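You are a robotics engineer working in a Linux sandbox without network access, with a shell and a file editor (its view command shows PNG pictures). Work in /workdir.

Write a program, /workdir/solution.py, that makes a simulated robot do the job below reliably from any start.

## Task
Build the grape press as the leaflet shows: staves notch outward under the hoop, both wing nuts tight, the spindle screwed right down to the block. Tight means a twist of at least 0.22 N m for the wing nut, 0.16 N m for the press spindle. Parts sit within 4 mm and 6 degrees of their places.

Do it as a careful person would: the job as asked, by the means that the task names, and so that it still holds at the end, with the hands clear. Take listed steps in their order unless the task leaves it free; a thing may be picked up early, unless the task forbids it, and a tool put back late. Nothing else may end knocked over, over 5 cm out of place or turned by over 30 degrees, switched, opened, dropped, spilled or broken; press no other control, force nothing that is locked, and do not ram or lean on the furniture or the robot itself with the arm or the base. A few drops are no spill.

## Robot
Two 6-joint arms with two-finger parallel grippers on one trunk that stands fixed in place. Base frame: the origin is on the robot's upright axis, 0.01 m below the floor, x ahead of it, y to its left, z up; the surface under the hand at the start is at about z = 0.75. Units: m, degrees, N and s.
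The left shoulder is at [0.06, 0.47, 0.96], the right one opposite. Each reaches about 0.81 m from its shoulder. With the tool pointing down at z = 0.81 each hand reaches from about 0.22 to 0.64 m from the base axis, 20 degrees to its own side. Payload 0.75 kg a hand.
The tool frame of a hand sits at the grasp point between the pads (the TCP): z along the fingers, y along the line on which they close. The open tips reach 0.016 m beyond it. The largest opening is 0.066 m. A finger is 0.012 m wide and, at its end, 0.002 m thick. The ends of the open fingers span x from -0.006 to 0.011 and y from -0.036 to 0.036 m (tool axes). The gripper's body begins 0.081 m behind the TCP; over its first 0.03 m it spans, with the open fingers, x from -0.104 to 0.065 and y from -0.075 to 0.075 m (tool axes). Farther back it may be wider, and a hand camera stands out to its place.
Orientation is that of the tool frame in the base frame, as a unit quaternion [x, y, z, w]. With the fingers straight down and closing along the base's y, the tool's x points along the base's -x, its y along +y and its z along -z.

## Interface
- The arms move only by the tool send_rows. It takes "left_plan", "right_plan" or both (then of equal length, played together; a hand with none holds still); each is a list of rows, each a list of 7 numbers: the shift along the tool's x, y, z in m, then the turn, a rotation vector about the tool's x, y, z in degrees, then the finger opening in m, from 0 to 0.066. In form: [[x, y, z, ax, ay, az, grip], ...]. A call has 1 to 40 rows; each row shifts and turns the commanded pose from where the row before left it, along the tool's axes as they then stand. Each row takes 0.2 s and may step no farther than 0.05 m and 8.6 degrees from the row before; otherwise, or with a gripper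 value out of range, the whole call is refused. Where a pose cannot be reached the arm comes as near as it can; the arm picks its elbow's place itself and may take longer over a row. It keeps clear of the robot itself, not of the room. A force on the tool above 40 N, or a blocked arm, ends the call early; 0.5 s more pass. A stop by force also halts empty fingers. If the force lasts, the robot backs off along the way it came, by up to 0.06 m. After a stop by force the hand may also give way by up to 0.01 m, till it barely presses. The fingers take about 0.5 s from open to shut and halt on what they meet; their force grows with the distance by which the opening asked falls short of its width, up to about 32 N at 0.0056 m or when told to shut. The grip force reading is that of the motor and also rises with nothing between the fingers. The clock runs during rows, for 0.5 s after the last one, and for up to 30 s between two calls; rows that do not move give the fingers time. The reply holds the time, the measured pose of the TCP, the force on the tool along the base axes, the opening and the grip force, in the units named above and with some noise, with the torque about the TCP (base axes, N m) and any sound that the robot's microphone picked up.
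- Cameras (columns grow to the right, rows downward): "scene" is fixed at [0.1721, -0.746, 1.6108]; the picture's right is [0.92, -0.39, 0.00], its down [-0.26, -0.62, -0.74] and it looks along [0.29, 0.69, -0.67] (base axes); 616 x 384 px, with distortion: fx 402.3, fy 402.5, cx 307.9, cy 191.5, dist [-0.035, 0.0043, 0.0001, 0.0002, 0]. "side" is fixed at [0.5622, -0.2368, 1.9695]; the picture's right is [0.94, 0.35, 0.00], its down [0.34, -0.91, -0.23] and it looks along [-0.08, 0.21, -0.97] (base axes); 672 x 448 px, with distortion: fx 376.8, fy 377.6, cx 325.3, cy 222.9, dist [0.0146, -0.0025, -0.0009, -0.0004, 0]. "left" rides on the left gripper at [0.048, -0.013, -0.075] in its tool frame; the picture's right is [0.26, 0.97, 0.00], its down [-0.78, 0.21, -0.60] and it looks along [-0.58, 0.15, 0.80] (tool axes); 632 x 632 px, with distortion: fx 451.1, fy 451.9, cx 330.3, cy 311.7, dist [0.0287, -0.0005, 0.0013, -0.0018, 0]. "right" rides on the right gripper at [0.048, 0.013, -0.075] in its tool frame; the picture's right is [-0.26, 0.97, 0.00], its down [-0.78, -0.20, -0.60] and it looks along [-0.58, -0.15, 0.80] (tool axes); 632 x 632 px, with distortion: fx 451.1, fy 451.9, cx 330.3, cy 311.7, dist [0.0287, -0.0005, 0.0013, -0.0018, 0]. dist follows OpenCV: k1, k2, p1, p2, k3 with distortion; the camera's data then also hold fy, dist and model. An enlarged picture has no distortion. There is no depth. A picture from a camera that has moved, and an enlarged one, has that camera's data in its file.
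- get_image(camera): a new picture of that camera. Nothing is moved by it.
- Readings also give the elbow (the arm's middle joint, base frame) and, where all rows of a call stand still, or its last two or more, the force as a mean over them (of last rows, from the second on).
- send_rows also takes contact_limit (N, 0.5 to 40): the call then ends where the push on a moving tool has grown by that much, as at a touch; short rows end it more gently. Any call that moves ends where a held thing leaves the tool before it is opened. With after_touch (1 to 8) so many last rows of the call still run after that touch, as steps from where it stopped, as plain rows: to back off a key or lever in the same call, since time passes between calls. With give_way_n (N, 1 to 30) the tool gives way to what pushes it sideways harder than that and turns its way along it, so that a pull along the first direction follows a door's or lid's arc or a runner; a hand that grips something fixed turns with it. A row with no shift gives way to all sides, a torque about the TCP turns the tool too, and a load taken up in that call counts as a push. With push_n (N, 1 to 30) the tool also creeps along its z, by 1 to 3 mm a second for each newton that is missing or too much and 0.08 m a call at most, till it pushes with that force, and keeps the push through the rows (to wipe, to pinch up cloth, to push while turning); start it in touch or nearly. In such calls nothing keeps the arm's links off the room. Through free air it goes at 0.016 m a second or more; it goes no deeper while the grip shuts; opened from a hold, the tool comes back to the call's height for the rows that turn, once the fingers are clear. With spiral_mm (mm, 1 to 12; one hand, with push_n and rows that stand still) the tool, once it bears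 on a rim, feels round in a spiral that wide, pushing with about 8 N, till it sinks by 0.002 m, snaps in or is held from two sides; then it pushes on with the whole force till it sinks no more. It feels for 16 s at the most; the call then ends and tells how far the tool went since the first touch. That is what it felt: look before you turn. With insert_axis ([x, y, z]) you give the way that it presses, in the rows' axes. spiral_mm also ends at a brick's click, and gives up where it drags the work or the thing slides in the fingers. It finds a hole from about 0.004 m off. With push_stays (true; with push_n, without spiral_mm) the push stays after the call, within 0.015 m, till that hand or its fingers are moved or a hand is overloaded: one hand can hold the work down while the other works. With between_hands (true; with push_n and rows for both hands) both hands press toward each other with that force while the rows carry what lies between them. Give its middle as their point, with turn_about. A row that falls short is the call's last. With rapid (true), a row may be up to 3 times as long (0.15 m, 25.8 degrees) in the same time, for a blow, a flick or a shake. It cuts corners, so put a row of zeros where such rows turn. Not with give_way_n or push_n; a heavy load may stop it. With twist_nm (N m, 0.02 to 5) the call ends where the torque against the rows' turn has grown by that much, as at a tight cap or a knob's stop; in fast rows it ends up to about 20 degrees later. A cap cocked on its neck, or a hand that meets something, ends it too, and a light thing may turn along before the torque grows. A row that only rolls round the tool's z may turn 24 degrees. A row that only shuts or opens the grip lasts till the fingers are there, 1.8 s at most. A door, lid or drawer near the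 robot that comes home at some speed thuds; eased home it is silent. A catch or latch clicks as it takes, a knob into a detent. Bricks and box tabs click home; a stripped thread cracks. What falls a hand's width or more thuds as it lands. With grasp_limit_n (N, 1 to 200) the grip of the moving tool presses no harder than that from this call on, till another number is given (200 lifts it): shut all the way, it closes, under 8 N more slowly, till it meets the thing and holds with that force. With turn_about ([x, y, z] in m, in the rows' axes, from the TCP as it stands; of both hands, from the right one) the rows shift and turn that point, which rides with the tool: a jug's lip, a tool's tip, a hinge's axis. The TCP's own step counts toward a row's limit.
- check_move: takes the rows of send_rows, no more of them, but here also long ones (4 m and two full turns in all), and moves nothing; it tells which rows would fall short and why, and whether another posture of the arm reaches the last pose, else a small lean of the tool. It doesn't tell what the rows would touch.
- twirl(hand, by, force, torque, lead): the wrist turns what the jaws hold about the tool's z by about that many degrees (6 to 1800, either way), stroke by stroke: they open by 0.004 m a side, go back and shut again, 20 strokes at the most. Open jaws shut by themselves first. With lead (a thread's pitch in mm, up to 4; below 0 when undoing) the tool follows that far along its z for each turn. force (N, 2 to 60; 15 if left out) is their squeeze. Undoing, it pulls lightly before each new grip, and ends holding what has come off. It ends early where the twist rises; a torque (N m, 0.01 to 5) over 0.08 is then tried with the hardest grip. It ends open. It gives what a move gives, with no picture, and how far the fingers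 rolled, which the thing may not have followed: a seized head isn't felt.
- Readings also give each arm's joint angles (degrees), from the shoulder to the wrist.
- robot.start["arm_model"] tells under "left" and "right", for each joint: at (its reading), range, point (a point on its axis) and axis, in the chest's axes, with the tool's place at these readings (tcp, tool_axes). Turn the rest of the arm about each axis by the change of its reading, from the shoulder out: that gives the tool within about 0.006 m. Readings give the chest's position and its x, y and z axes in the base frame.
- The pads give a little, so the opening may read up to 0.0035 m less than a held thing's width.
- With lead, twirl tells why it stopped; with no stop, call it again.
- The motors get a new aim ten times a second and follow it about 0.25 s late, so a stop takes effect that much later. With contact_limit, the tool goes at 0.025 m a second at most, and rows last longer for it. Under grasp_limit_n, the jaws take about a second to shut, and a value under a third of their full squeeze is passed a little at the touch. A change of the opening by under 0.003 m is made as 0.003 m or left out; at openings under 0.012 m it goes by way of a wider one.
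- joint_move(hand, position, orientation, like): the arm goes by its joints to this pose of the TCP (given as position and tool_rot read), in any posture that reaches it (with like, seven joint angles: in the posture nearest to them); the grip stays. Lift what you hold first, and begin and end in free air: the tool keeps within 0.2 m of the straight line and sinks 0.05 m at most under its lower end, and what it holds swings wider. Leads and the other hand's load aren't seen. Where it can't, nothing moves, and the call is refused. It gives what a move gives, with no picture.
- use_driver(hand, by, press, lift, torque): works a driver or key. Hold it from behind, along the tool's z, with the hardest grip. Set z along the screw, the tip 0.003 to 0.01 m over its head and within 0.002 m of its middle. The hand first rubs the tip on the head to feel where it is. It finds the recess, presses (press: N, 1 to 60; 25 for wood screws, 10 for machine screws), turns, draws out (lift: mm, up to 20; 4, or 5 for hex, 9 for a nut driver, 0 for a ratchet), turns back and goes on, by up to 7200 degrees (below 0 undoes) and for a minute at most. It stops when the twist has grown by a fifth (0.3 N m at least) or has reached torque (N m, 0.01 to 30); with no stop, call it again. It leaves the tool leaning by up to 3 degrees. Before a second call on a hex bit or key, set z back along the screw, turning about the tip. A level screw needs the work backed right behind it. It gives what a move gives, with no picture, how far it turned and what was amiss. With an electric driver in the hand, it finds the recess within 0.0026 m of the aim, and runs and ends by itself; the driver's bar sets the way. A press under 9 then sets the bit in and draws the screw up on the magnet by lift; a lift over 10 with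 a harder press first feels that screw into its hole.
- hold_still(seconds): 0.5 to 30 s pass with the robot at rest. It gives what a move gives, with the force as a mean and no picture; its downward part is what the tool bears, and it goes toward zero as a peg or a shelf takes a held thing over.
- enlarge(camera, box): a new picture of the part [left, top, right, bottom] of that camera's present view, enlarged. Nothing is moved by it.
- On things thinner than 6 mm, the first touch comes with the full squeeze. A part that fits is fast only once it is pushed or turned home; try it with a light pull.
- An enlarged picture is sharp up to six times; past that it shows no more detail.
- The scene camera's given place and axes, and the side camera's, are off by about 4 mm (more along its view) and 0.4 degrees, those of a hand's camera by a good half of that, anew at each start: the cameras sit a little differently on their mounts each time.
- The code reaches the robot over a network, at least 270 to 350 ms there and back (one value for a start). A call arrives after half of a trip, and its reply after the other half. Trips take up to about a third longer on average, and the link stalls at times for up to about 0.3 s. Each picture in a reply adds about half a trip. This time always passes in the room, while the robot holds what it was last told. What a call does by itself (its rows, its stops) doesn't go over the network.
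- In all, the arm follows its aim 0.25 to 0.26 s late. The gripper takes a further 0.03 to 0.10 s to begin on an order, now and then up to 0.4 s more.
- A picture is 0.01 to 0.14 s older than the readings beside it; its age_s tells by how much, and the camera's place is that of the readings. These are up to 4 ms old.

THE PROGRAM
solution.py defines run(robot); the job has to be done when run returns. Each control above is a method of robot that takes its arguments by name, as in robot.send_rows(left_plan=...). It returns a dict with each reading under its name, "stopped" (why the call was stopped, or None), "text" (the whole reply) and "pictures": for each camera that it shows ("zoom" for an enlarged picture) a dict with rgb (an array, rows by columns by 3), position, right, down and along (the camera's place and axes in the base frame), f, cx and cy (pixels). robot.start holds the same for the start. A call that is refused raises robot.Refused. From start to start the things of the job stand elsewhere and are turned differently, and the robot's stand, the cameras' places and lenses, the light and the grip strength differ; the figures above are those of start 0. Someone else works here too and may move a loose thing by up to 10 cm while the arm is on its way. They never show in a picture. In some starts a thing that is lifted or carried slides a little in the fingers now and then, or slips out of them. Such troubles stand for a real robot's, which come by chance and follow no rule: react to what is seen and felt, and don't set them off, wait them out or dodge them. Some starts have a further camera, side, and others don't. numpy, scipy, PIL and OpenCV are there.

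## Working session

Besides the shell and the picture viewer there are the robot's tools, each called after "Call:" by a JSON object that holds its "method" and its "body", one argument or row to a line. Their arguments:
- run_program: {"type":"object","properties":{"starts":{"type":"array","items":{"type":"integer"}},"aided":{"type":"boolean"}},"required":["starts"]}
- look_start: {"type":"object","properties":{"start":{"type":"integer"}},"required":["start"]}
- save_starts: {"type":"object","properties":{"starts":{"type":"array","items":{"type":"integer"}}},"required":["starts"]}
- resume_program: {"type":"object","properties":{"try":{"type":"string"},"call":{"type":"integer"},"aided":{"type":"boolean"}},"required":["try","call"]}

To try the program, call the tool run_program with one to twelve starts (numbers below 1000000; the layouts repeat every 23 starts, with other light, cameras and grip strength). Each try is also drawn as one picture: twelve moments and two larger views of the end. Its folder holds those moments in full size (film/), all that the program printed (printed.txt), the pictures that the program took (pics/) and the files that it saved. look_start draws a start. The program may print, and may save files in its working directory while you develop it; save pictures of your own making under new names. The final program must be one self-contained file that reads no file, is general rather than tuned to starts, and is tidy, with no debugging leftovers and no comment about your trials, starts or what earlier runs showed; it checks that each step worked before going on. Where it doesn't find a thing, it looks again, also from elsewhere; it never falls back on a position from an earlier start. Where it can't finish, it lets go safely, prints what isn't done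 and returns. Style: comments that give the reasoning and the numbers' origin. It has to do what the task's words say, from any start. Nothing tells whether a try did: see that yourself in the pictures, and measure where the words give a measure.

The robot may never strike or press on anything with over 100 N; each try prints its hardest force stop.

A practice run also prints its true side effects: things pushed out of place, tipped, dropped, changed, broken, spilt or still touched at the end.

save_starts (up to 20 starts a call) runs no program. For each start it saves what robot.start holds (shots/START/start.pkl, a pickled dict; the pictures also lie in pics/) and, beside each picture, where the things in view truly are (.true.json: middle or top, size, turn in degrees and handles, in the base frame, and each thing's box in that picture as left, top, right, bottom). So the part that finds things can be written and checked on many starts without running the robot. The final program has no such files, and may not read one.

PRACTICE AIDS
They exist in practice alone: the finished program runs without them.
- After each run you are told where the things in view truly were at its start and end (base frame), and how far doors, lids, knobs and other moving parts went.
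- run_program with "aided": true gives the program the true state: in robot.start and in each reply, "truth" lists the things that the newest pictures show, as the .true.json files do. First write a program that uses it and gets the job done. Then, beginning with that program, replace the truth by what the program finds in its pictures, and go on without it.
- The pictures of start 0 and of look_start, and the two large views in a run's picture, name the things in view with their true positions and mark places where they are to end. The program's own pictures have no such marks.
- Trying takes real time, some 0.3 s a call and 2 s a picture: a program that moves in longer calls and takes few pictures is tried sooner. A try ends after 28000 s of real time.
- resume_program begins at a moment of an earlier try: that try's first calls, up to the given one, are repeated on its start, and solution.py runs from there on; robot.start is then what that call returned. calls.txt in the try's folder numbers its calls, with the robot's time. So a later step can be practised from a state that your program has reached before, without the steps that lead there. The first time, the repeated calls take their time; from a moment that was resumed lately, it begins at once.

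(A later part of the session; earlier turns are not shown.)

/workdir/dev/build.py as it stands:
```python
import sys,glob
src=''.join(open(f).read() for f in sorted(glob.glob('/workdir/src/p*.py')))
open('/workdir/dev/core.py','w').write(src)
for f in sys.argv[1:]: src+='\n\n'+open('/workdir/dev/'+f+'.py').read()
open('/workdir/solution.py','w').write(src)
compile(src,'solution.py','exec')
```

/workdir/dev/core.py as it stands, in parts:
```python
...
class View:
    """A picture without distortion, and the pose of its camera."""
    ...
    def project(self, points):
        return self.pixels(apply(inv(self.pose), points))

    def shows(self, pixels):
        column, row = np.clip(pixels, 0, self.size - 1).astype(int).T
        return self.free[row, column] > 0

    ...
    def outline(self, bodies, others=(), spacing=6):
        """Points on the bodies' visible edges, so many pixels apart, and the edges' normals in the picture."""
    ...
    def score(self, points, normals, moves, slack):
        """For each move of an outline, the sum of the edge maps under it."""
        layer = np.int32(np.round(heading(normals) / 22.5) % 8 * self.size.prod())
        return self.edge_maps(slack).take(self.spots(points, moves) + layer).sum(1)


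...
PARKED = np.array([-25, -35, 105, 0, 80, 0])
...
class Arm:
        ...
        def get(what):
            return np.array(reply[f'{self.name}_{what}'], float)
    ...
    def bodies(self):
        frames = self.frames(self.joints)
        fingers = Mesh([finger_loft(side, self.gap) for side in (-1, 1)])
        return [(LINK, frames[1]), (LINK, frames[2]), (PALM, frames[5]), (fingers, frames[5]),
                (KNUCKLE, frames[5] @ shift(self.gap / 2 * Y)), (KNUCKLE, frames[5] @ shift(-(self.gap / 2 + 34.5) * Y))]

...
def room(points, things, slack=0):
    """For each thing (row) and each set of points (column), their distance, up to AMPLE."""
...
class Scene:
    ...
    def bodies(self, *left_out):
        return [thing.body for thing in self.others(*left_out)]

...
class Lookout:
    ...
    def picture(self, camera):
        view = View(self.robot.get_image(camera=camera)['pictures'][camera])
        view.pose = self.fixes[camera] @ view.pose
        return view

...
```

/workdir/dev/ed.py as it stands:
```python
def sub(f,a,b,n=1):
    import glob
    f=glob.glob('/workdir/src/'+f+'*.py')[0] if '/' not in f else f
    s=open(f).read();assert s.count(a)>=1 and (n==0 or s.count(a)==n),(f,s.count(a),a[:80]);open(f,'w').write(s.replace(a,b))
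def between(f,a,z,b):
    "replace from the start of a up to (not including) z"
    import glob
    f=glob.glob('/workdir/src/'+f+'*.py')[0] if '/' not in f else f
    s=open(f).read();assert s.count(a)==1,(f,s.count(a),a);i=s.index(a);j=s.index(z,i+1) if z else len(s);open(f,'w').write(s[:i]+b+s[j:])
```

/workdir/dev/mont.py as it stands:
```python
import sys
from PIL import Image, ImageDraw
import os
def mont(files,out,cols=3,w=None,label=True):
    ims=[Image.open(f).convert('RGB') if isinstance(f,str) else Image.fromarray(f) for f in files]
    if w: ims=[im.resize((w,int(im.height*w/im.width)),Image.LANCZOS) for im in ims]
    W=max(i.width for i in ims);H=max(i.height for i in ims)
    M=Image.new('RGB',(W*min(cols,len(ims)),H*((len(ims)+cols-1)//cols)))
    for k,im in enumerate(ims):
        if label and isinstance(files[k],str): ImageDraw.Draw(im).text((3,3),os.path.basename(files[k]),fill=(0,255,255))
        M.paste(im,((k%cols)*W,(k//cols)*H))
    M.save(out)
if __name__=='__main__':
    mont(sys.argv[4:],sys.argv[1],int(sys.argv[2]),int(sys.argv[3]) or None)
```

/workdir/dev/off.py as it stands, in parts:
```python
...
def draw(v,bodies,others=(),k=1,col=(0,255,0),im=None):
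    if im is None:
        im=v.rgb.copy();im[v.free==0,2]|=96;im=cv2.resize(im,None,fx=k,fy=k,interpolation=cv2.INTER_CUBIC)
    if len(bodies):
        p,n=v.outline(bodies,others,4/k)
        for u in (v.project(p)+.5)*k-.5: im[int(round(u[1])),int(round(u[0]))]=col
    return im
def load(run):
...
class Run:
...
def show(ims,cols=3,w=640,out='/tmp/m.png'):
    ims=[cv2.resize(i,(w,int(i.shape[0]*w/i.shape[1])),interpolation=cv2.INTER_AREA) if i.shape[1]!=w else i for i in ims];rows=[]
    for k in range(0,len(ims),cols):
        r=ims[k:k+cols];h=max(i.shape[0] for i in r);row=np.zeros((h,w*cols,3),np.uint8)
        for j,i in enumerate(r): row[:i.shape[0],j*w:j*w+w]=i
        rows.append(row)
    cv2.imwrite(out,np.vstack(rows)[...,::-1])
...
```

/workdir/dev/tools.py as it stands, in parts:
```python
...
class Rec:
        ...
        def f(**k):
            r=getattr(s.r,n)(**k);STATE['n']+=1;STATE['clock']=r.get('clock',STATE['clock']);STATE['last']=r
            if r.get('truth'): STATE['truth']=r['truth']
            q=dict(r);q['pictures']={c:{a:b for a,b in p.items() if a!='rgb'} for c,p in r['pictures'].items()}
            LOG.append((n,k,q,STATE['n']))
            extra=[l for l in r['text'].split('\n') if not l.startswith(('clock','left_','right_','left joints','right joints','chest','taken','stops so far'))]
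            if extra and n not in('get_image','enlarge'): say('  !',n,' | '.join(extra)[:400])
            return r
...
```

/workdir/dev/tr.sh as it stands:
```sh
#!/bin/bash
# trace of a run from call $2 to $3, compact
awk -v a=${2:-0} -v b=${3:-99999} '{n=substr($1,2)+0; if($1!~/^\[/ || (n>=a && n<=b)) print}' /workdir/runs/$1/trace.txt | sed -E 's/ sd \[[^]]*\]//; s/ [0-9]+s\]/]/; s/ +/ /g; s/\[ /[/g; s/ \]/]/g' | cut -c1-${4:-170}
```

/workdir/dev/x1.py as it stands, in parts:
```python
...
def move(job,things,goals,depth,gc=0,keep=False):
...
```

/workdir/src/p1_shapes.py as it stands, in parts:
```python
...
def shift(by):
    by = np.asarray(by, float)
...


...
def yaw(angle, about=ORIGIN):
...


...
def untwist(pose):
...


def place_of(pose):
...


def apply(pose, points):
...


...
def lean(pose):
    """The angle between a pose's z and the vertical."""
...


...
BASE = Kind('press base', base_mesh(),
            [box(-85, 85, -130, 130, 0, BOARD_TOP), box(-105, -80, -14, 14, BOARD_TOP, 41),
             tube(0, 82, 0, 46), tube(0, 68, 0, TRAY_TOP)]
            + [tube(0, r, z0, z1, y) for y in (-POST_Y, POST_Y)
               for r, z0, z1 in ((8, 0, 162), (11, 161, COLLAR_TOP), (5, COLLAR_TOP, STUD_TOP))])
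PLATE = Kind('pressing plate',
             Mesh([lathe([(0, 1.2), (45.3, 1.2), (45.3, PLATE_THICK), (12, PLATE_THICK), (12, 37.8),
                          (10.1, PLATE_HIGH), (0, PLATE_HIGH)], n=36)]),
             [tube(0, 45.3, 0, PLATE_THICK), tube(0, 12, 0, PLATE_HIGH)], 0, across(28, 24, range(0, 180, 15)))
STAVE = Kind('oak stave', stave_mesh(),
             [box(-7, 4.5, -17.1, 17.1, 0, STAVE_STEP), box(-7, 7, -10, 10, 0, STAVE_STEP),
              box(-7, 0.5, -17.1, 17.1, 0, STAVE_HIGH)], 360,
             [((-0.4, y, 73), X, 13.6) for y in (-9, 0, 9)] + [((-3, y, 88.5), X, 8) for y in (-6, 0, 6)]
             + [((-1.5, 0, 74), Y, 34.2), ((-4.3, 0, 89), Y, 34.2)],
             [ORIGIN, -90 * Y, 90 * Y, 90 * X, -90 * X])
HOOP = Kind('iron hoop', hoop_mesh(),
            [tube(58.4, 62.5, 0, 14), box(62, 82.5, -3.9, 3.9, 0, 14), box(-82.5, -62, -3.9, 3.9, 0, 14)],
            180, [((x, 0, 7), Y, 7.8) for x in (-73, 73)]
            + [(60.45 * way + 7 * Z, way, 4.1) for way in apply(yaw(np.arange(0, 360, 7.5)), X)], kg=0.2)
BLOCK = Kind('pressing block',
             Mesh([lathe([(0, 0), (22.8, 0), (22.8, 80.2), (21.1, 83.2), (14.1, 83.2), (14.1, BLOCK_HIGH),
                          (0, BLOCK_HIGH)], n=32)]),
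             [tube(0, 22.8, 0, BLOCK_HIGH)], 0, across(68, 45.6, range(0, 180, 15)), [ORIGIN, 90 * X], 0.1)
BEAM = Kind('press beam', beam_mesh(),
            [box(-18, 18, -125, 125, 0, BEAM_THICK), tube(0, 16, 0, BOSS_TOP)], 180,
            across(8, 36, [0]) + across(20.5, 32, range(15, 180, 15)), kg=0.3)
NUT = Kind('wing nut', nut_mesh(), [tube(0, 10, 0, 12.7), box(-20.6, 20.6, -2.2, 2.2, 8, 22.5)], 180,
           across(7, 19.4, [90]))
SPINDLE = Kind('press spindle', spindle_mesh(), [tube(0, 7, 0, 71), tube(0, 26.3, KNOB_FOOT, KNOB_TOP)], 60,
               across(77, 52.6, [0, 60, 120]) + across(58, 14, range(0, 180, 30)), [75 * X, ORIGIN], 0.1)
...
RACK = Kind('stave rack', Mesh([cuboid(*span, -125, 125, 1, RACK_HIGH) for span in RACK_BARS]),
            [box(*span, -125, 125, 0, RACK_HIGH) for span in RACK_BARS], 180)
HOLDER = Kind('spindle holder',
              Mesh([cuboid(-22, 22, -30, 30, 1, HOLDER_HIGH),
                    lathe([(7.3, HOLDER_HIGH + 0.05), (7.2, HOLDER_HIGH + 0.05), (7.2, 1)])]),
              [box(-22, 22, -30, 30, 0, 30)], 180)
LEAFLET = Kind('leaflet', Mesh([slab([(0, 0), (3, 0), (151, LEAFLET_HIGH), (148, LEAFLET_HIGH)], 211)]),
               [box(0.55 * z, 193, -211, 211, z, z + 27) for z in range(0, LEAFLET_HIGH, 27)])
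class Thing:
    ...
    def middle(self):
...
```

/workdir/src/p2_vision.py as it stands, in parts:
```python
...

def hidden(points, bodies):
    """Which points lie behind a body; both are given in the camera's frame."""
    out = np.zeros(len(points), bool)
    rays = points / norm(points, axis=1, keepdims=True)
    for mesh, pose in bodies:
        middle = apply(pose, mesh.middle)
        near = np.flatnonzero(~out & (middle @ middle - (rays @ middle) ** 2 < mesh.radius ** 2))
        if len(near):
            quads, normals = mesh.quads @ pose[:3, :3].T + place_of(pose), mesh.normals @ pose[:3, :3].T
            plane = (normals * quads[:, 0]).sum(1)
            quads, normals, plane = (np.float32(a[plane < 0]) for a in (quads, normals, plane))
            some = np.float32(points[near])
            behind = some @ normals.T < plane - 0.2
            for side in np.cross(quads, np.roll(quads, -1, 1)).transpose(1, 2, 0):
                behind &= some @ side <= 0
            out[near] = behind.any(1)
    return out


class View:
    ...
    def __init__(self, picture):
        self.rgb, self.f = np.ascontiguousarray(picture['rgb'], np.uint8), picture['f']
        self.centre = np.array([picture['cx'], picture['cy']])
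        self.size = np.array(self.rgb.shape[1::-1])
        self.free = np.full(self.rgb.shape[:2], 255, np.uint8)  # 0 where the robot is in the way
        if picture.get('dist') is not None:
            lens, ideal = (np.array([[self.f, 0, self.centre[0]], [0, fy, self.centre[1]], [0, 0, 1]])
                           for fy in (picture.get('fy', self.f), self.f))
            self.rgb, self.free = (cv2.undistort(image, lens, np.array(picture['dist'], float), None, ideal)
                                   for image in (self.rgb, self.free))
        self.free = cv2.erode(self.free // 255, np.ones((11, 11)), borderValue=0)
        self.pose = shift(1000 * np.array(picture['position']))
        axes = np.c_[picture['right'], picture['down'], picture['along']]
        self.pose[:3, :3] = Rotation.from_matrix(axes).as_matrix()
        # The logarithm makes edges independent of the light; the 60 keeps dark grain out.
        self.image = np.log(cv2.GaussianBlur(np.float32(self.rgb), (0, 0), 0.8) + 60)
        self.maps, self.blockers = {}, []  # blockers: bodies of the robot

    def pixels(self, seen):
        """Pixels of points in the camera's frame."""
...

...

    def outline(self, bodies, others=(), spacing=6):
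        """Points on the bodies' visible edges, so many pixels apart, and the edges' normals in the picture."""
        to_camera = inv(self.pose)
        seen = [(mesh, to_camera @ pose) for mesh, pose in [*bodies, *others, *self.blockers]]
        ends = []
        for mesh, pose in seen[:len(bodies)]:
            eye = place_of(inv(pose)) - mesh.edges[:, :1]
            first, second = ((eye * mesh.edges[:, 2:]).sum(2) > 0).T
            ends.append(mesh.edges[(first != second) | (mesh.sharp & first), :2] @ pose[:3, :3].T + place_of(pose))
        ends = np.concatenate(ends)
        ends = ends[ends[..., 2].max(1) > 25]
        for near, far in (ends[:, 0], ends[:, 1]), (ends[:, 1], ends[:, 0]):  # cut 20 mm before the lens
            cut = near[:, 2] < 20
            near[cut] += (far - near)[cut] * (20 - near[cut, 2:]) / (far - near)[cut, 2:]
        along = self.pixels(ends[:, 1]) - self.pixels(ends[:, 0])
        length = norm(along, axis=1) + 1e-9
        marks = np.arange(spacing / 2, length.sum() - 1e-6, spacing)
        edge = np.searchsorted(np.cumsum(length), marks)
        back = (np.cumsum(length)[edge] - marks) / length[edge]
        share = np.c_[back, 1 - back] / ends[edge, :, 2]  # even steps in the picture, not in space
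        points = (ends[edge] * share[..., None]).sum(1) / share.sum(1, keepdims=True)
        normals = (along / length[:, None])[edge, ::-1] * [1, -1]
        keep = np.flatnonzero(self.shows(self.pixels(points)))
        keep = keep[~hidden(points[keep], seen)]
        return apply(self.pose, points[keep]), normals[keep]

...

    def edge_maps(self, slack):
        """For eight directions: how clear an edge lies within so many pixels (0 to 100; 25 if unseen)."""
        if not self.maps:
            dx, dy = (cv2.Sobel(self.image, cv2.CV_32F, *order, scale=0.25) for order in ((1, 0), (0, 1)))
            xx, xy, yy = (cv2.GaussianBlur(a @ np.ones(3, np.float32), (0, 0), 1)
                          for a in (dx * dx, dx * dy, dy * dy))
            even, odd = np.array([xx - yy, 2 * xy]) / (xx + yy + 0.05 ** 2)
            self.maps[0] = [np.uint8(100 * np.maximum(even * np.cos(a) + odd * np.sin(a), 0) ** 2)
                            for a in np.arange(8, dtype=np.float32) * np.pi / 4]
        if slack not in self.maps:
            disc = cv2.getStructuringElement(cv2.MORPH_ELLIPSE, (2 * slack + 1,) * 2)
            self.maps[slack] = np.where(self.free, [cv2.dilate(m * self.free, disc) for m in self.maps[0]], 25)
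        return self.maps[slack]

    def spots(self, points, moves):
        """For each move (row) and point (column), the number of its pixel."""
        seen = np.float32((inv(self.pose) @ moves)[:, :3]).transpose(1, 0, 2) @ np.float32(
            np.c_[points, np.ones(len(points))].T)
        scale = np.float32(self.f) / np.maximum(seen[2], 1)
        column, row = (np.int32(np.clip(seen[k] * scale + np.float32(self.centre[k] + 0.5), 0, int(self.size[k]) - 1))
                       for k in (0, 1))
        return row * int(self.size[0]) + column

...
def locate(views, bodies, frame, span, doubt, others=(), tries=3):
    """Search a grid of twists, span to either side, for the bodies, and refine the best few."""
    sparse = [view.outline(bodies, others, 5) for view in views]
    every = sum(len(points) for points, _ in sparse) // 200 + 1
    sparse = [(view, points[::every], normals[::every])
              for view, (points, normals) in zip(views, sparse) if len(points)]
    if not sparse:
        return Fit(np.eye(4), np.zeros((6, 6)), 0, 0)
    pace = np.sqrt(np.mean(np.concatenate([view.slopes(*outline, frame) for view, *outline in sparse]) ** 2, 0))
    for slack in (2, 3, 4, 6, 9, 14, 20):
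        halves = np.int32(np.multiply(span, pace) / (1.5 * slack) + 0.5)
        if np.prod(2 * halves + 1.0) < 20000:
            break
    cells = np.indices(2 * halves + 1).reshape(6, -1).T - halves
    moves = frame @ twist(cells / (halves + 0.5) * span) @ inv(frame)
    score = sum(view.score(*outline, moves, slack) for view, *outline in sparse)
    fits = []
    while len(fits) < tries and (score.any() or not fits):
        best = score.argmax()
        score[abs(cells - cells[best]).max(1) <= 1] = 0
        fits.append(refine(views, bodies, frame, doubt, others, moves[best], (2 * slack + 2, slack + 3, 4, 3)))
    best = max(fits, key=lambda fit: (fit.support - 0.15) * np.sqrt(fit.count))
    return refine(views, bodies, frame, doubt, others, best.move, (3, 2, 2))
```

```bash
cd /workdir; for s in 2 3 5 11 18 20; do dev/tr.sh 025_start$s 0 999 100 | grep -v find_base | tail -5; done
```

```text
[26] [1.6 1.6 1.2 1.1 1. 1.2 1.1 0.9 2.1] [4.2 -6. 0.6 0.2 -0. -0.3 0.1 -0.1 -0.1 -2.5 0.9 -1.7 0.6 
[46] [1.2 1.1 0.9 1.5 1.6 1.2 1.8 3.1 1.6] [8.8 -1. 2.8 -0.1 0.1 0.4 0.2 -0.3 0.3 -1.2 0.2 3.7 1.6 -
[46] CKPT cal real 72 cpu 4
[98] CKPT survey real 140 cpu 6
[98] END real 140 cpu 6
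[26] [2. 2.2 5.8 2.1 1.3 1.5 0.9 0.5 1.6] [11.6 3.5 9.6 0.1 -0.1 -0.4 0.2 -0.2 0.7 -1.3 1.7 1. -0.2 
[46] [2.1 1.6 1.4 1.3 5. 1.5 1.2 0.9 1.] [-0.9 4.8 8.2 -0.1 -0. 0. 0. -0.1 0.1 -0.9 -0.2 1.9 0.3 2. 
[46] CKPT cal real 79 cpu 4
[97] CKPT survey real 144 cpu 6
[97] END real 144 cpu 6
[26] [0.9 1.4 0.7 1.6 1.1 1.2 1.2 1.2 0.7] [-3.4 2.8 1. -0.1 -0.6 0.1 -0.1 0.8 -0.4 1.3 0.2 1.4 0.1 
[46] [1.2 1. 2. 0.9 1.7 1. 1.3 2.5 2.5] [-7.4 1.3 0.6 0.1 -0.4 -0.4 -0.2 0.4 -0.1 1. -0.2 0.9 0.9 1.
[46] CKPT cal real 77 cpu 4
[98] CKPT survey real 140 cpu 6
[98] END real 140 cpu 6
[26] [1.6 3.7 1.7 1.8 0.9 5.2 2.8 6.3 1.7] [10.4 6.2 8.3 -0.3 -0.1 0.7 -0.3 0.3 -0.2 3.5 3.8 4. 1.4 
[46] [1.2 1.1 1.7 1.6 1.4 1.8 3. 2.4 0.9] [1. 1.6 6.9 -0.1 -0.1 0.3 0.2 -0.1 0.1 -1.3 0.2 -1. 1.6 -0
[46] CKPT cal real 77 cpu 4
[98] CKPT survey real 144 cpu 5
[98] END real 144 cpu 5
[26] [1.5 1.4 1.7 1.3 1.6 1.3 0.6 1.4 1.5] [5. -1.3 3.7 0.2 -0.3 -0.8 0.3 0.3 -0.3 -3.1 0.6 0.8 -0.7
[46] [1.4 2.1 2.9 1.8 1.3 1.4 2.6 2. 1.3] [3.4 -0.4 5. 0.1 -0.3 -0.4 -0.2 -0.1 0.5 1.8 -0.5 -4.5 -0.
[46] CKPT cal real 78 cpu 4
[98] CKPT survey real 141 cpu 6
[98] END real 141 cpu 6
[26] [0.6 1.7 1.1 1.1 1.1 0.7 6.3 5. 1.] [0.1 -7.2 13.8 -0. -0.2 1. -0.5 -0.1 0.5 0.4 0.9 1.4 -0.3 -
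[46] [1.3 2.5 1.5 1.2 1.1 1.2 1.3 2. 1.6] [12.3 -5.5 13.8 0. 0.1 0.9 0.4 -0.2 -0. -0.3 -0.7 -4.7 3. 
[46] CKPT cal real 71 cpu 4
[98] CKPT survey real 133 cpu 5
[98] END real 133 cpu 5
```

```bash
cd /workdir/dev; cat >> off.py <<'E'
KINDS={k.name:k for k in vars(core).values() if isinstance(k,Kind)}
def survey_of(run):
    V=[]
    for d in pickle.load(open(f'/workdir/runs/{run}/views.pkl','rb')):
        v=View.__new__(View);v.__dict__.update(d);v.image=np.log(cv2.GaussianBlur(np.float32(v.rgb),(0,0),.8)+60);V.append(v)
    r=Run(run);T=[Thing(k,shift([t['centre'][0]*1000,t['centre'][1]*1000,r.base[2,3]])@yaw(t['yaw']+(90 if k in(HOOP,BEAM) else 0))@k.rests[0]) for t in r.truth for k in [KINDS.get(t['name'])] if k and k.pinches]
    return V,r,T
E
cat > /tmp/k.py <<'E'
from off import *
def hunches(views,kind,rests,centres,others):
    size=norm(apply(rests[0],kind.mesh.corners)[:,:2],axis=1).max();cell=5+size/15;n=int(130/cell)
    moves=shift(np.c_[(np.indices((n,n)).reshape(2,-1).T+.5)*130/n-65,np.zeros(n*n)]);found=[]
    for centre in centres:
        seeing=[v for v in views if v.shows(v.project(centre+kind.mesh.middle[2]*Z))]
        for rest in rests:
            period=kind.period if lean(rest)<10 else 360;period=min(period,180) if kind is STAVE else period
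            for angle in np.linspace(0,period,int(np.radians(period)*size/cell/1.5)+1,endpoint=False):
                pose=shift(centre)@yaw(angle)@rest;total=np.zeros(n*n)
                for v in seeing:
                    scale=v.f/norm(centre-place_of(v.pose))
                    p,nn=v.outline([(kind.mesh,pose)],(),scale*kind.mesh.radius/8)
                    s=v.score(p,nn,moves,min((2,3,4,6,9,14,20),key=lambda a:abs(a-.8*cell*scale)));total+=s-np.median(s)
                total/=np.sqrt(len(seeing)+1);g=np.float32(total.reshape(n,n))
                for k in np.flatnonzero(g==cv2.dilate(g,np.ones((7,7)))): found.append((total[k],moves[k]@pose))
    found.sort(key=lambda f:-f[0]);out=[]
    for s,p in found[:3000]:
        if all(norm(apply(p,kind.mesh.middle)-apply(q,kind.mesh.middle))>20 for _,q in out): out.append((s,p))
        if len(out)>=40: break
    return out
for s in sys.argv[1:]:
    V,r,T=survey_of('025_start'+s);V=V[-24:];z=r.base[2,3];o=[]
    C=[np.array([x,y,z]) for x in range(260,830,130) for y in range(-585,600,130)]
    for k in(HOOP,BEAM,PLATE,BLOCK,SPINDLE,NUT,STAVE):
        t=time.time();H=hunches(V,k,k.rests[:1],C,[]);base=Thing(BASE,r.base);lf=Thing(LEAFLET,r.base@shift([190,0,0]))
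        H=[h for h in H if room(apply(h[1],k.dots)[None],[base,lf]).min()>-3]
        R=[next((i for i,(_,p) in enumerate(H) if norm((apply(p,k.mesh.middle)-th.middle)[:2])<15),-1) for th in T if th.kind is k]
        fp=next(h[0] for i,h in enumerate(H) if i not in R)
        o.append(f"{k.name[-5:]} {R} {min(H[i][0] for i in R)/fp:.1f} {time.time()-t:.0f}s")
    print(s,' | '.join(o),flush=True)
E
./py /tmp/k.py 2 3 5 & ./py /tmp/k.py 11 18 20; wait
```

```text
2  hoop [0] 2.2 5s |  beam [3] 0.8 4s | plate [0] 1.6 0s | block [0] 2.9 0s | indle [5] 0.8 8s | g nut [0, 1] 1.7 2s | stave [6, 8, 4, 2, 9, 1, -1, -1] 0.5 1s
11  hoop [0] 1.5 5s |  beam [3] 0.9 4s | plate [0] 2.2 0s | block [0] 1.6 0s | indle [-1] 0.6 8s | g nut [0, 1] 1.0 2s | stave [0, 4, 6, 16, 2, 1, 3, 8] 0.7 1s
3  hoop [0] 2.5 4s |  beam [1] 0.9 4s | plate [-1] 0.3 0s | block [0] 2.1 0s | indle [-1] 0.6 7s | g nut [0, 1] 1.2 2s | stave [0, 3, 1, 8, 6, -1, -1, 11] 0.4 1s
18  hoop [-1] 0.5 5s |  beam [0] 1.3 4s | plate [0] 2.4 0s | block [0] 2.2 0s | indle [-1] 0.6 8s | g nut [1, 2] 0.9 2s | stave [16, 0, 3, 5, -1, 10, -1, -1] 0.4 1s
5  hoop [-1] 0.4 4s |  beam [0] 1.0 4s | plate [0] 2.2 0s | block [0] 2.1 0s | indle [-1] 0.5 8s | g nut [0, 1] 1.5 2s | stave [0, 9, 11, 3, 1, 7, 24, 6] 0.6 2s
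20  hoop [0] 2.4 5s |  beam [-1] 0.5 4s | plate [0] 2.0 0s | block [0] 2.1 0s | indle [-1] 0.6 9s | g nut [0, -1] 0.4 2s | stave [3, 0, 7, 5, 1, 4, 8, 2] 1.0 2s
```

```bash
cd /workdir/dev; cat > /tmp/k2.py <<'E'
from off import *
V,r,T=survey_of('025_start18')
show([draw(v,[t.body for t in T]) for v in V[-12:]],4,400)
E
rm -f /tmp/m.png; ./py /tmp/k2.py
```

```text
(no output)
```

View /tmp/m.png

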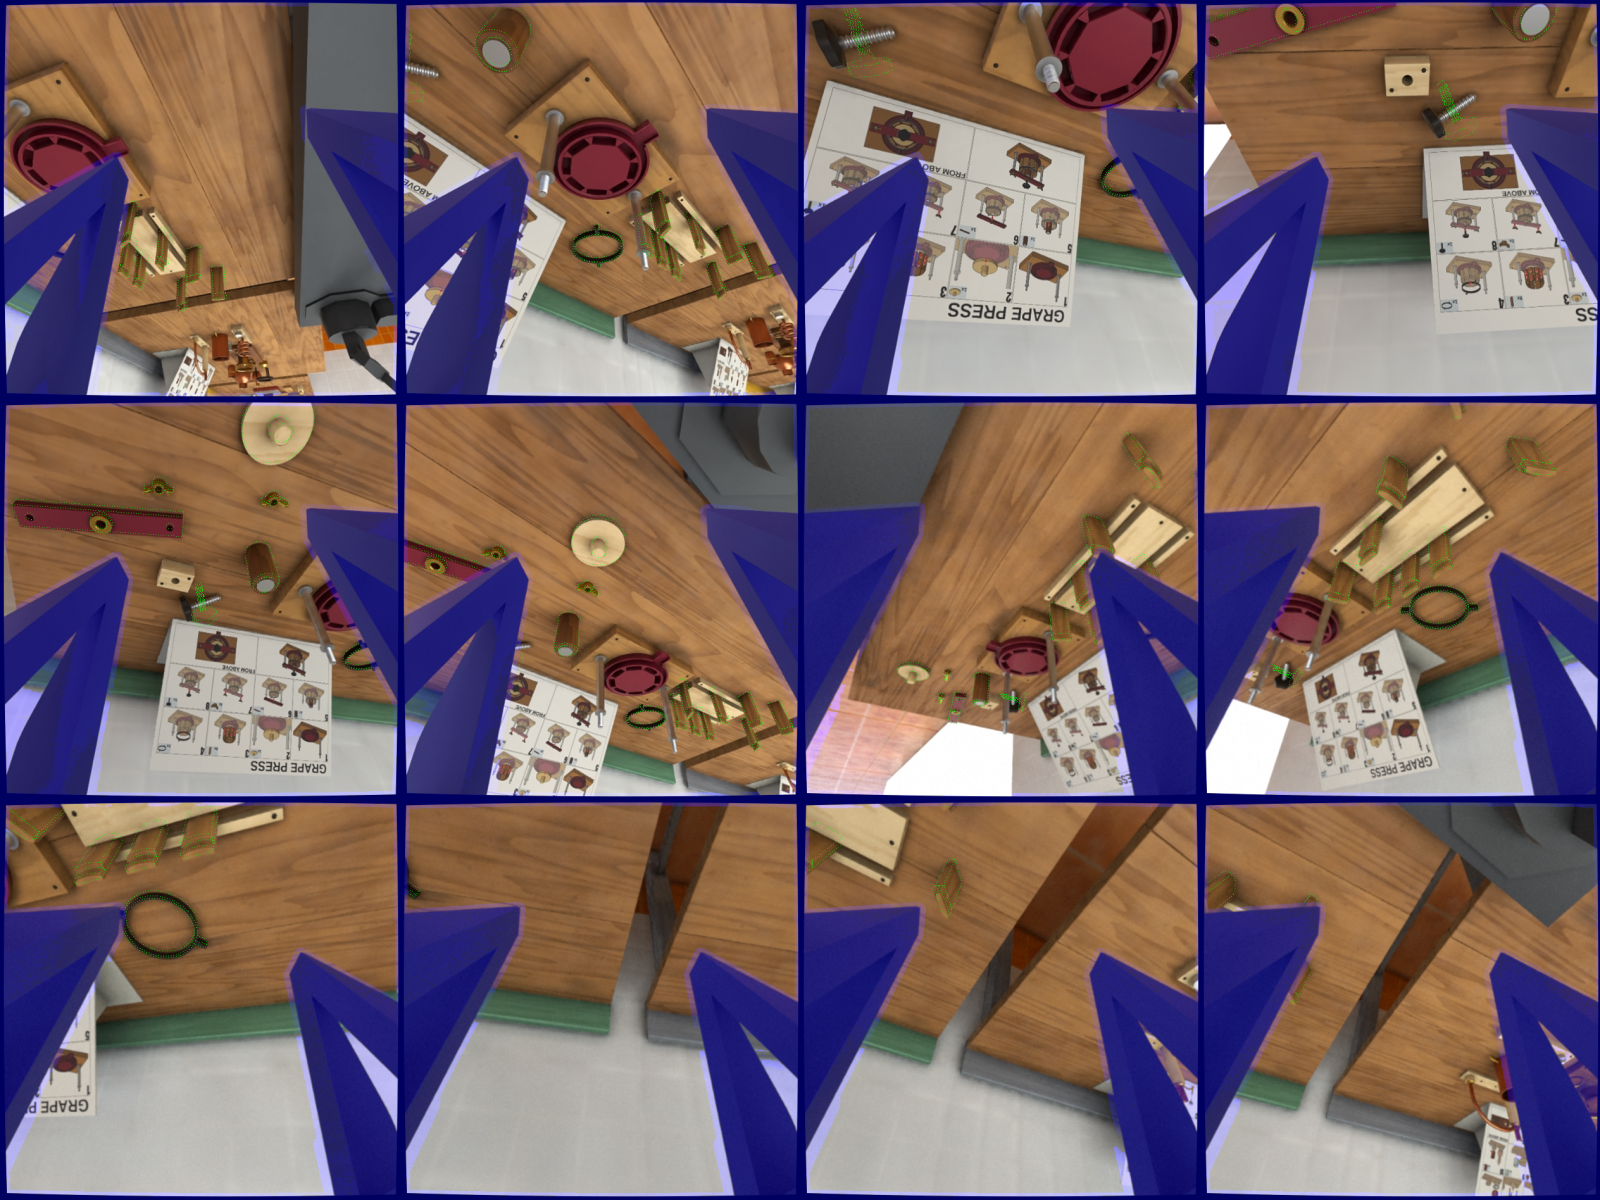

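```bash
cd /workdir/dev; cat > /tmp/e.py <<'E'
from ed import *
sub('p2','''    def outline(self, bodies, others=(), spacing=6):
        """Points on the bodies' visible edges, so many pixels apart, and the edges' normals in the picture."""
        to_camera = inv(self.pose)
        seen = [(mesh, to_camera @ pose) for mesh, pose in [*bodies, *others, *self.blockers]]
''','''    def outline(self, bodies, others=(), spacing=6, whole=False):
        """Points on the bodies' visible edges, so many pixels apart, and the edges' normals in the picture.

        whole: also those behind the robot or beyond the picture's border.
        """
        to_camera = inv(self.pose)
        seen = [(mesh, to_camera @ pose) for mesh, pose in [*bodies, *others, *([] if whole else self.blockers)]]
''')
sub('p2','keep = np.flatnonzero(self.shows(self.pixels(points)))','keep = np.flatnonzero(self.shows(self.pixels(points)) | whole)')
between('p2','    def edge_maps','    def spots','''    def rule_out(self, bodies):
        """Leave what these bodies and the robot cover out of the edge maps from now on."""
        self.open, self.maps = self.free.copy(), {}
        for mesh, pose in [*bodies, *self.blockers]:
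            for quad in apply(inv(self.pose) @ pose, mesh.quads):
                if quad[:, 2].min() > 20:
                    cv2.fillConvexPoly(self.open, np.int32(self.pixels(quad)), 0)
        self.open = cv2.erode(self.open, np.ones((9, 9)))

    def edge_maps(self, slack):
        """For eight directions: how clear an edge lies within so many pixels (0 to 100; 25 if unseen)."""
        if self.edges is None:
            dx, dy = (cv2.Sobel(self.image, cv2.CV_32F, *order, scale=0.25) for order in ((1, 0), (0, 1)))
            xx, xy, yy = (cv2.GaussianBlur(a @ np.ones(3, np.float32), (0, 0), 1)
                          for a in (dx * dx, dx * dy, dy * dy))
            even, odd = np.array([xx - yy, 2 * xy]) / (xx + yy + 0.05 ** 2)
            self.edges = [np.uint8(100 * np.maximum(even * np.cos(a) + odd * np.sin(a), 0) ** 2)
                          for a in np.arange(8, dtype=np.float32) * np.pi / 4]
        if slack not in self.maps:
            disc = cv2.getStructuringElement(cv2.MORPH_ELLIPSE, (2 * slack + 1,) * 2)
            self.maps[slack] = np.where(self.open, [cv2.dilate(m * self.open, disc) for m in self.edges], 25)
        return self.maps[slack]

''')
sub('p2','''        self.maps, self.blockers = {}, []  # blockers: bodies of the robot
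''','''        self.blockers = []  # bodies of the robot
        self.open, self.edges, self.maps = self.free, None, {}  # for searching
''')
sub('p2','for slack in (2, 3, 4, 6, 9, 14, 20):','for slack in SLACKS:')
sub('p2','def hidden(','''SLACKS = (2, 3, 4, 6, 9, 14, 20)  # pixels by which an outline may miss an edge in a coarse search


def hidden(''')
open('../src/p2_vision.py','a').write('''

def hunches(views, kind, rests, centres):
    """Poses in which a thing may rest on the squares of table round some centres, the likeliest first."""
    found = []
    for centre, rest in itertools.product(centres, rests):
        size = norm(apply(rest, kind.mesh.corners)[:, :2], axis=1).max()
        n = int(SQUARE / (3.5 + size / 25))
        moves = shift(np.c_[(np.indices((n, n)).reshape(2, -1).T + 0.5 - n / 2) * SQUARE / n, np.zeros(n * n)])
        probes = centre + place_of(moves[::7]) + apply(rest, kind.mesh.middle)
        scales = {view: view.f / norm(centre - place_of(view.pose))
                  for view in views if view.shows(view.project(probes)).any()}
        period = kind.period if lean(rest) < 10 else 360
        for angle in np.linspace(0, period, int(np.radians(period) * size * n / SQUARE / 1.6) + 1, endpoint=False):
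            pose, score = shift(centre) @ yaw(angle) @ rest, np.zeros(n * n, np.float32)
            for view, scale in scales.items():
                if scale > 0.5:  # pixels to the mm
                    outline = view.outline([(kind.mesh, pose)], (), scale * kind.mesh.radius / 8, whole=True)
                    slack = min(SLACKS, key=lambda slack: abs(slack - 0.7 * scale * SQUARE / n))
                    marks = view.score(*outline, moves, slack) / len(outline[0])
                    score += np.maximum(marks - 25, 0) ** 2  # wood grain alone gives up to about 25
            peaks = score == cv2.dilate(score.reshape(n, n), np.ones((7, 7))).ravel()
            found += [(score[k] / np.sqrt(len(scales)), moves[k] @ pose) for k in np.flatnonzero(peaks & (score > 50))]
    taken = np.zeros((0, 3))
    for score, pose in sorted(found, key=lambda pair: -pair[0]):
        middle = apply(pose, kind.mesh.middle)
        if norm(taken - middle, axis=1).min(initial=99) > 15:
            taken = np.vstack([taken, middle])
            yield score, pose
''')
sub('p2','SLACKS = (2','SQUARE = 130  # over a square of table this wide, a thing shows much the same outline\nSLACKS = (2')
E
./py /tmp/e.py; ./py build.py; sed -i 's/v.__dict__.update(d);/v.__dict__.update(d);v.open=v.free;v.edges=None;v.maps={};/' off.py; cat > /tmp/k.py <<'E'
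from off import *
for s in sys.argv[1:]:
    V,r,T=survey_of('025_start'+s);V=V[-24:];z=r.base[2,3];o=[];fix=[Thing(BASE,r.base)]
    for k,at,span in((LEAFLET,[200,0,0],[70,70,0,0,0,10]),(RACK,[0,310,0],[25,25,0,0,0,4]),(HOLDER,[55,-345,0],[25,25,0,0,0,4])):
        P=r.base@shift(at);f=locate(V,[(k.mesh,P)],P,span,[50,50,1,.1,.1,10],[t.body for t in fix]);fix.append(Thing(k,f.move@P));o.append(f'{f.support:.2f} {untwist(inv(r.base)@f.move@P)[[0,1,5]].round()}')
    for v in V: v.rule_out([t.body for t in fix[:2]])
    C=[np.array([x,y+r.base[1,3],z]) for x in range(260,830,130) for y in range(-585,600,130)]
    for k in(HOOP,BEAM,PLATE,BLOCK,SPINDLE,NUT,STAVE):
        t=time.time();H=[h for h in itertools.islice(hunches(V,k,k.rests[:1],[c for c in C if (c[1]>r.base[1,3])==(k in(HOOP,STAVE))]),60) if room(apply(h[1],k.dots)[None],fix).min()>-5]
        R=[next((i for i,(_,p) in enumerate(H) if norm((apply(p,k.mesh.middle)-th.middle)[:2])<15),-1) for th in T if th.kind is k]
        fp=next((h[0] for i,h in enumerate(H) if i not in R),9)
        o.append(f"{k.name[-5:]} {R} {min(H[i][0] for i in R)/fp:.1f} {time.time()-t:.0f}s")
    print(s,' | '.join(o),flush=True)
E
./py /tmp/k.py 2 3 5 & ./py /tmp/k.py 11 18 20; wait
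```

```text
2 0.63 [221.  -1.   0.] | 0.67 [ -0. 310.   0.] | 0.75 [  55. -345.    0.] |  hoop [0] 11.9 4s |  beam [0] 2.0 3s | plate [0] 24.0 0s | block [0] 12.9 0s | indle [1] 0.8 8s | g nut [0, 1] 3.6 2s | stave [3, 11, 8, 2, 16, -1, 1, 4] 0.2 3s
11 0.59 [221.  -6.   0.] | 0.61 [  0. 310.  -0.] | 0.83 [  55. -345.   -0.] |  hoop [0] 15.1 5s |  beam [0] 3.3 4s | plate [0] 17.1 0s | block [0] 3.8 0s | indle [6] 0.6 8s | g nut [1, 0] 2.7 2s | stave [0, 1, 3, 15, -1, 10, -1, 8] 0.2 3s
18 0.31 [185. -49.   1.] | 0.61 [ -0. 311.   0.] | 0.89 [  55. -345.    0.] |  hoop [0] 3.3 4s |  beam [0] 4.1 3s | plate [0] 13.6 0s | block [0] 14.5 0s | indle [13] 0.5 7s | g nut [1, 0] 3.2 1s | stave [2, 0, 14, 7, 9, -1, 1, 4] 0.3 3s
3 0.60 [223.  -0.   0.] | 0.39 [  0. 310.  -0.] | 0.86 [  55. -345.    0.] |  hoop [0] 17.9 5s |  beam [0] 2.1 3s | plate [0] 19.6 0s | block [0] 8.8 0s | indle [-1] 0.1 8s | g nut [1, 0] 2.3 2s | stave [0, 2, 1, 18, 9, 5, 13, -1] 0.2 3s
20 0.61 [195. -65.   3.] | 0.65 [ -0. 310.   0.] | 0.72 [  55. -345.   -0.] |  hoop [0] 14.7 4s |  beam [17] 0.2 3s | plate [0] 32.4 0s | block [0] 8.4 0s | indle [-1] 0.1 8s | g nut [0, 1] 4.0 2s | stave [3, 0, -1, 1, 2, -1, -1, 5] 0.3 2s
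5 0.49 [220.   0.  -0.] | 0.60 [  0. 310.   0.] | 0.81 [  55. -345.   -0.] |  hoop [0] 3.6 3s |  beam [0] 2.3 4s | plate [0] 19.8 0s | block [0] 12.0 0s | indle [5] 0.5 8s | g nut [1, 0] 3.4 2s | stave [2, 1, 0, 22, 3, 5, 4, -1] 0.2 2s
```

```bash
cd /workdir/dev; cat > /tmp/k2.py <<'E'
from off import *
ims=[]
for s,i in(('20',-5),('11',-5),('3',-17)):
    V,r,T=survey_of('025_start'+s);v=V[i];ims.append(np.vstack([v.rgb[:380],np.repeat(v.edge_maps(2).max(0)[:380,:,None]*2.5,3,2).astype(np.uint8)]))
show(ims,3,560)
E
rm -f /tmp/m.png; ./py /tmp/k2.py
```

```text
(no output)
```

View /tmp/m.png

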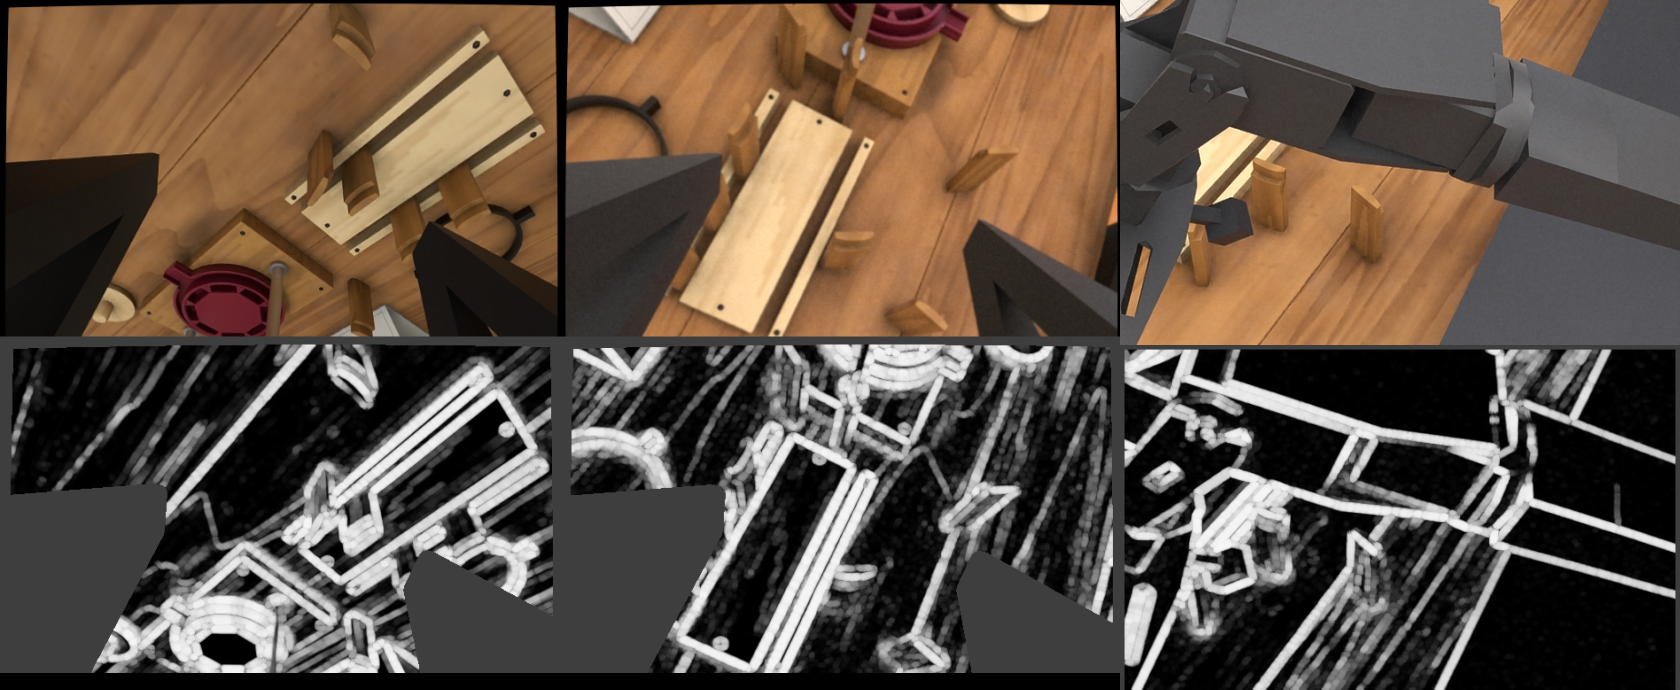

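```bash
cd /workdir/dev; cat > /tmp/e.py <<'E'
from ed import *
sub('./off.py','''    return V,r,T''','''    for a in r.arms.values(): a.joints=PARKED+[0,1.,.2,0,0,0]
    for v in V[:-12]: v.blockers=r.arms['left'].bodies()+r.arms['right'].bodies()
    return V,r,T''')
E
./py /tmp/e.py; cat > /tmp/k2.py <<'E'
from off import *
ims=[];D={}
for s in '2 3 5 11 18 20'.split():
    V,r,T=survey_of('025_start'+s);G=np.array([(x,y,r.base[2,3]) for x in range(280,800,8) for y in range(-560,460,8)],float)
    for i,v in enumerate(V):
        v.rule_out([(BASE.mesh,r.base),(LEAFLET.mesh,r.base@shift([220,0,0]))]);L=np.log(cv2.GaussianBlur(np.float32(v.rgb),(0,0),1.5)+10)
        F=np.dstack([L[...,0]-L[...,1],L[...,1]-L[...,2],L[...,1]])
        def at(P):
            u=np.clip(v.project(P),0,v.size-1).astype(int);u=u[v.open[u[:,1],u[:,0]]>0];return F[u[:,1],u[:,0]]
        tb=at(G)
        if len(tb)<50: continue
        m=np.median(tb,0);D.setdefault('table',[]).append(tb[::20]-m)
        for t in T:
            if t.kind is not SPINDLE: D.setdefault(t.kind.name,[]).append(at(apply(t.pose,t.kind.mesh.middle+(t.kind.dots-t.kind.mesh.middle)*(.6 if t.kind is not HOOP else [.98,.98,.2])))-m)
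        if (s,i-len(V)) in(('20',-5),('11',-5),('3',-17)): ims.append(np.clip(128+(F-m)[...,[0,1,1]]*300,0,255).astype(np.uint8)[:380])
for k,d in D.items(): d=np.concatenate(d);print(k,*np.percentile(d,[10,50,90],axis=0).T)
show(ims,3,560)
E
rm -f /tmp/m.png; ./py /tmp/k2.py
```

```text
table [-0.11  0.    0.03] [-0.12  0.    0.04] [-0.33 -0.    0.2 ]
oak stave [0.   0.06 0.1 ] [0.04 0.15 0.21] [-0.54 -0.32 -0.08]
iron hoop [-0.16 -0.06  0.01] [-0.28 -0.15 -0.  ] [-1.38 -0.94 -0.3 ]
pressing plate [-0.25 -0.17 -0.11] [-0.17 -0.11 -0.04] [0.15 0.42 0.55]
pressing block [-0.29  0.15  0.19] [-0.39  0.14  0.24] [-0.85 -0.59  0.35]
press beam [0.02 0.51 0.64] [-0.62 -0.54  0.18] [-1.17 -0.8  -0.36]
wing nut [-0.08  0.01  0.17] [-0.    0.27  0.66] [-0.65 -0.23  0.09]
```

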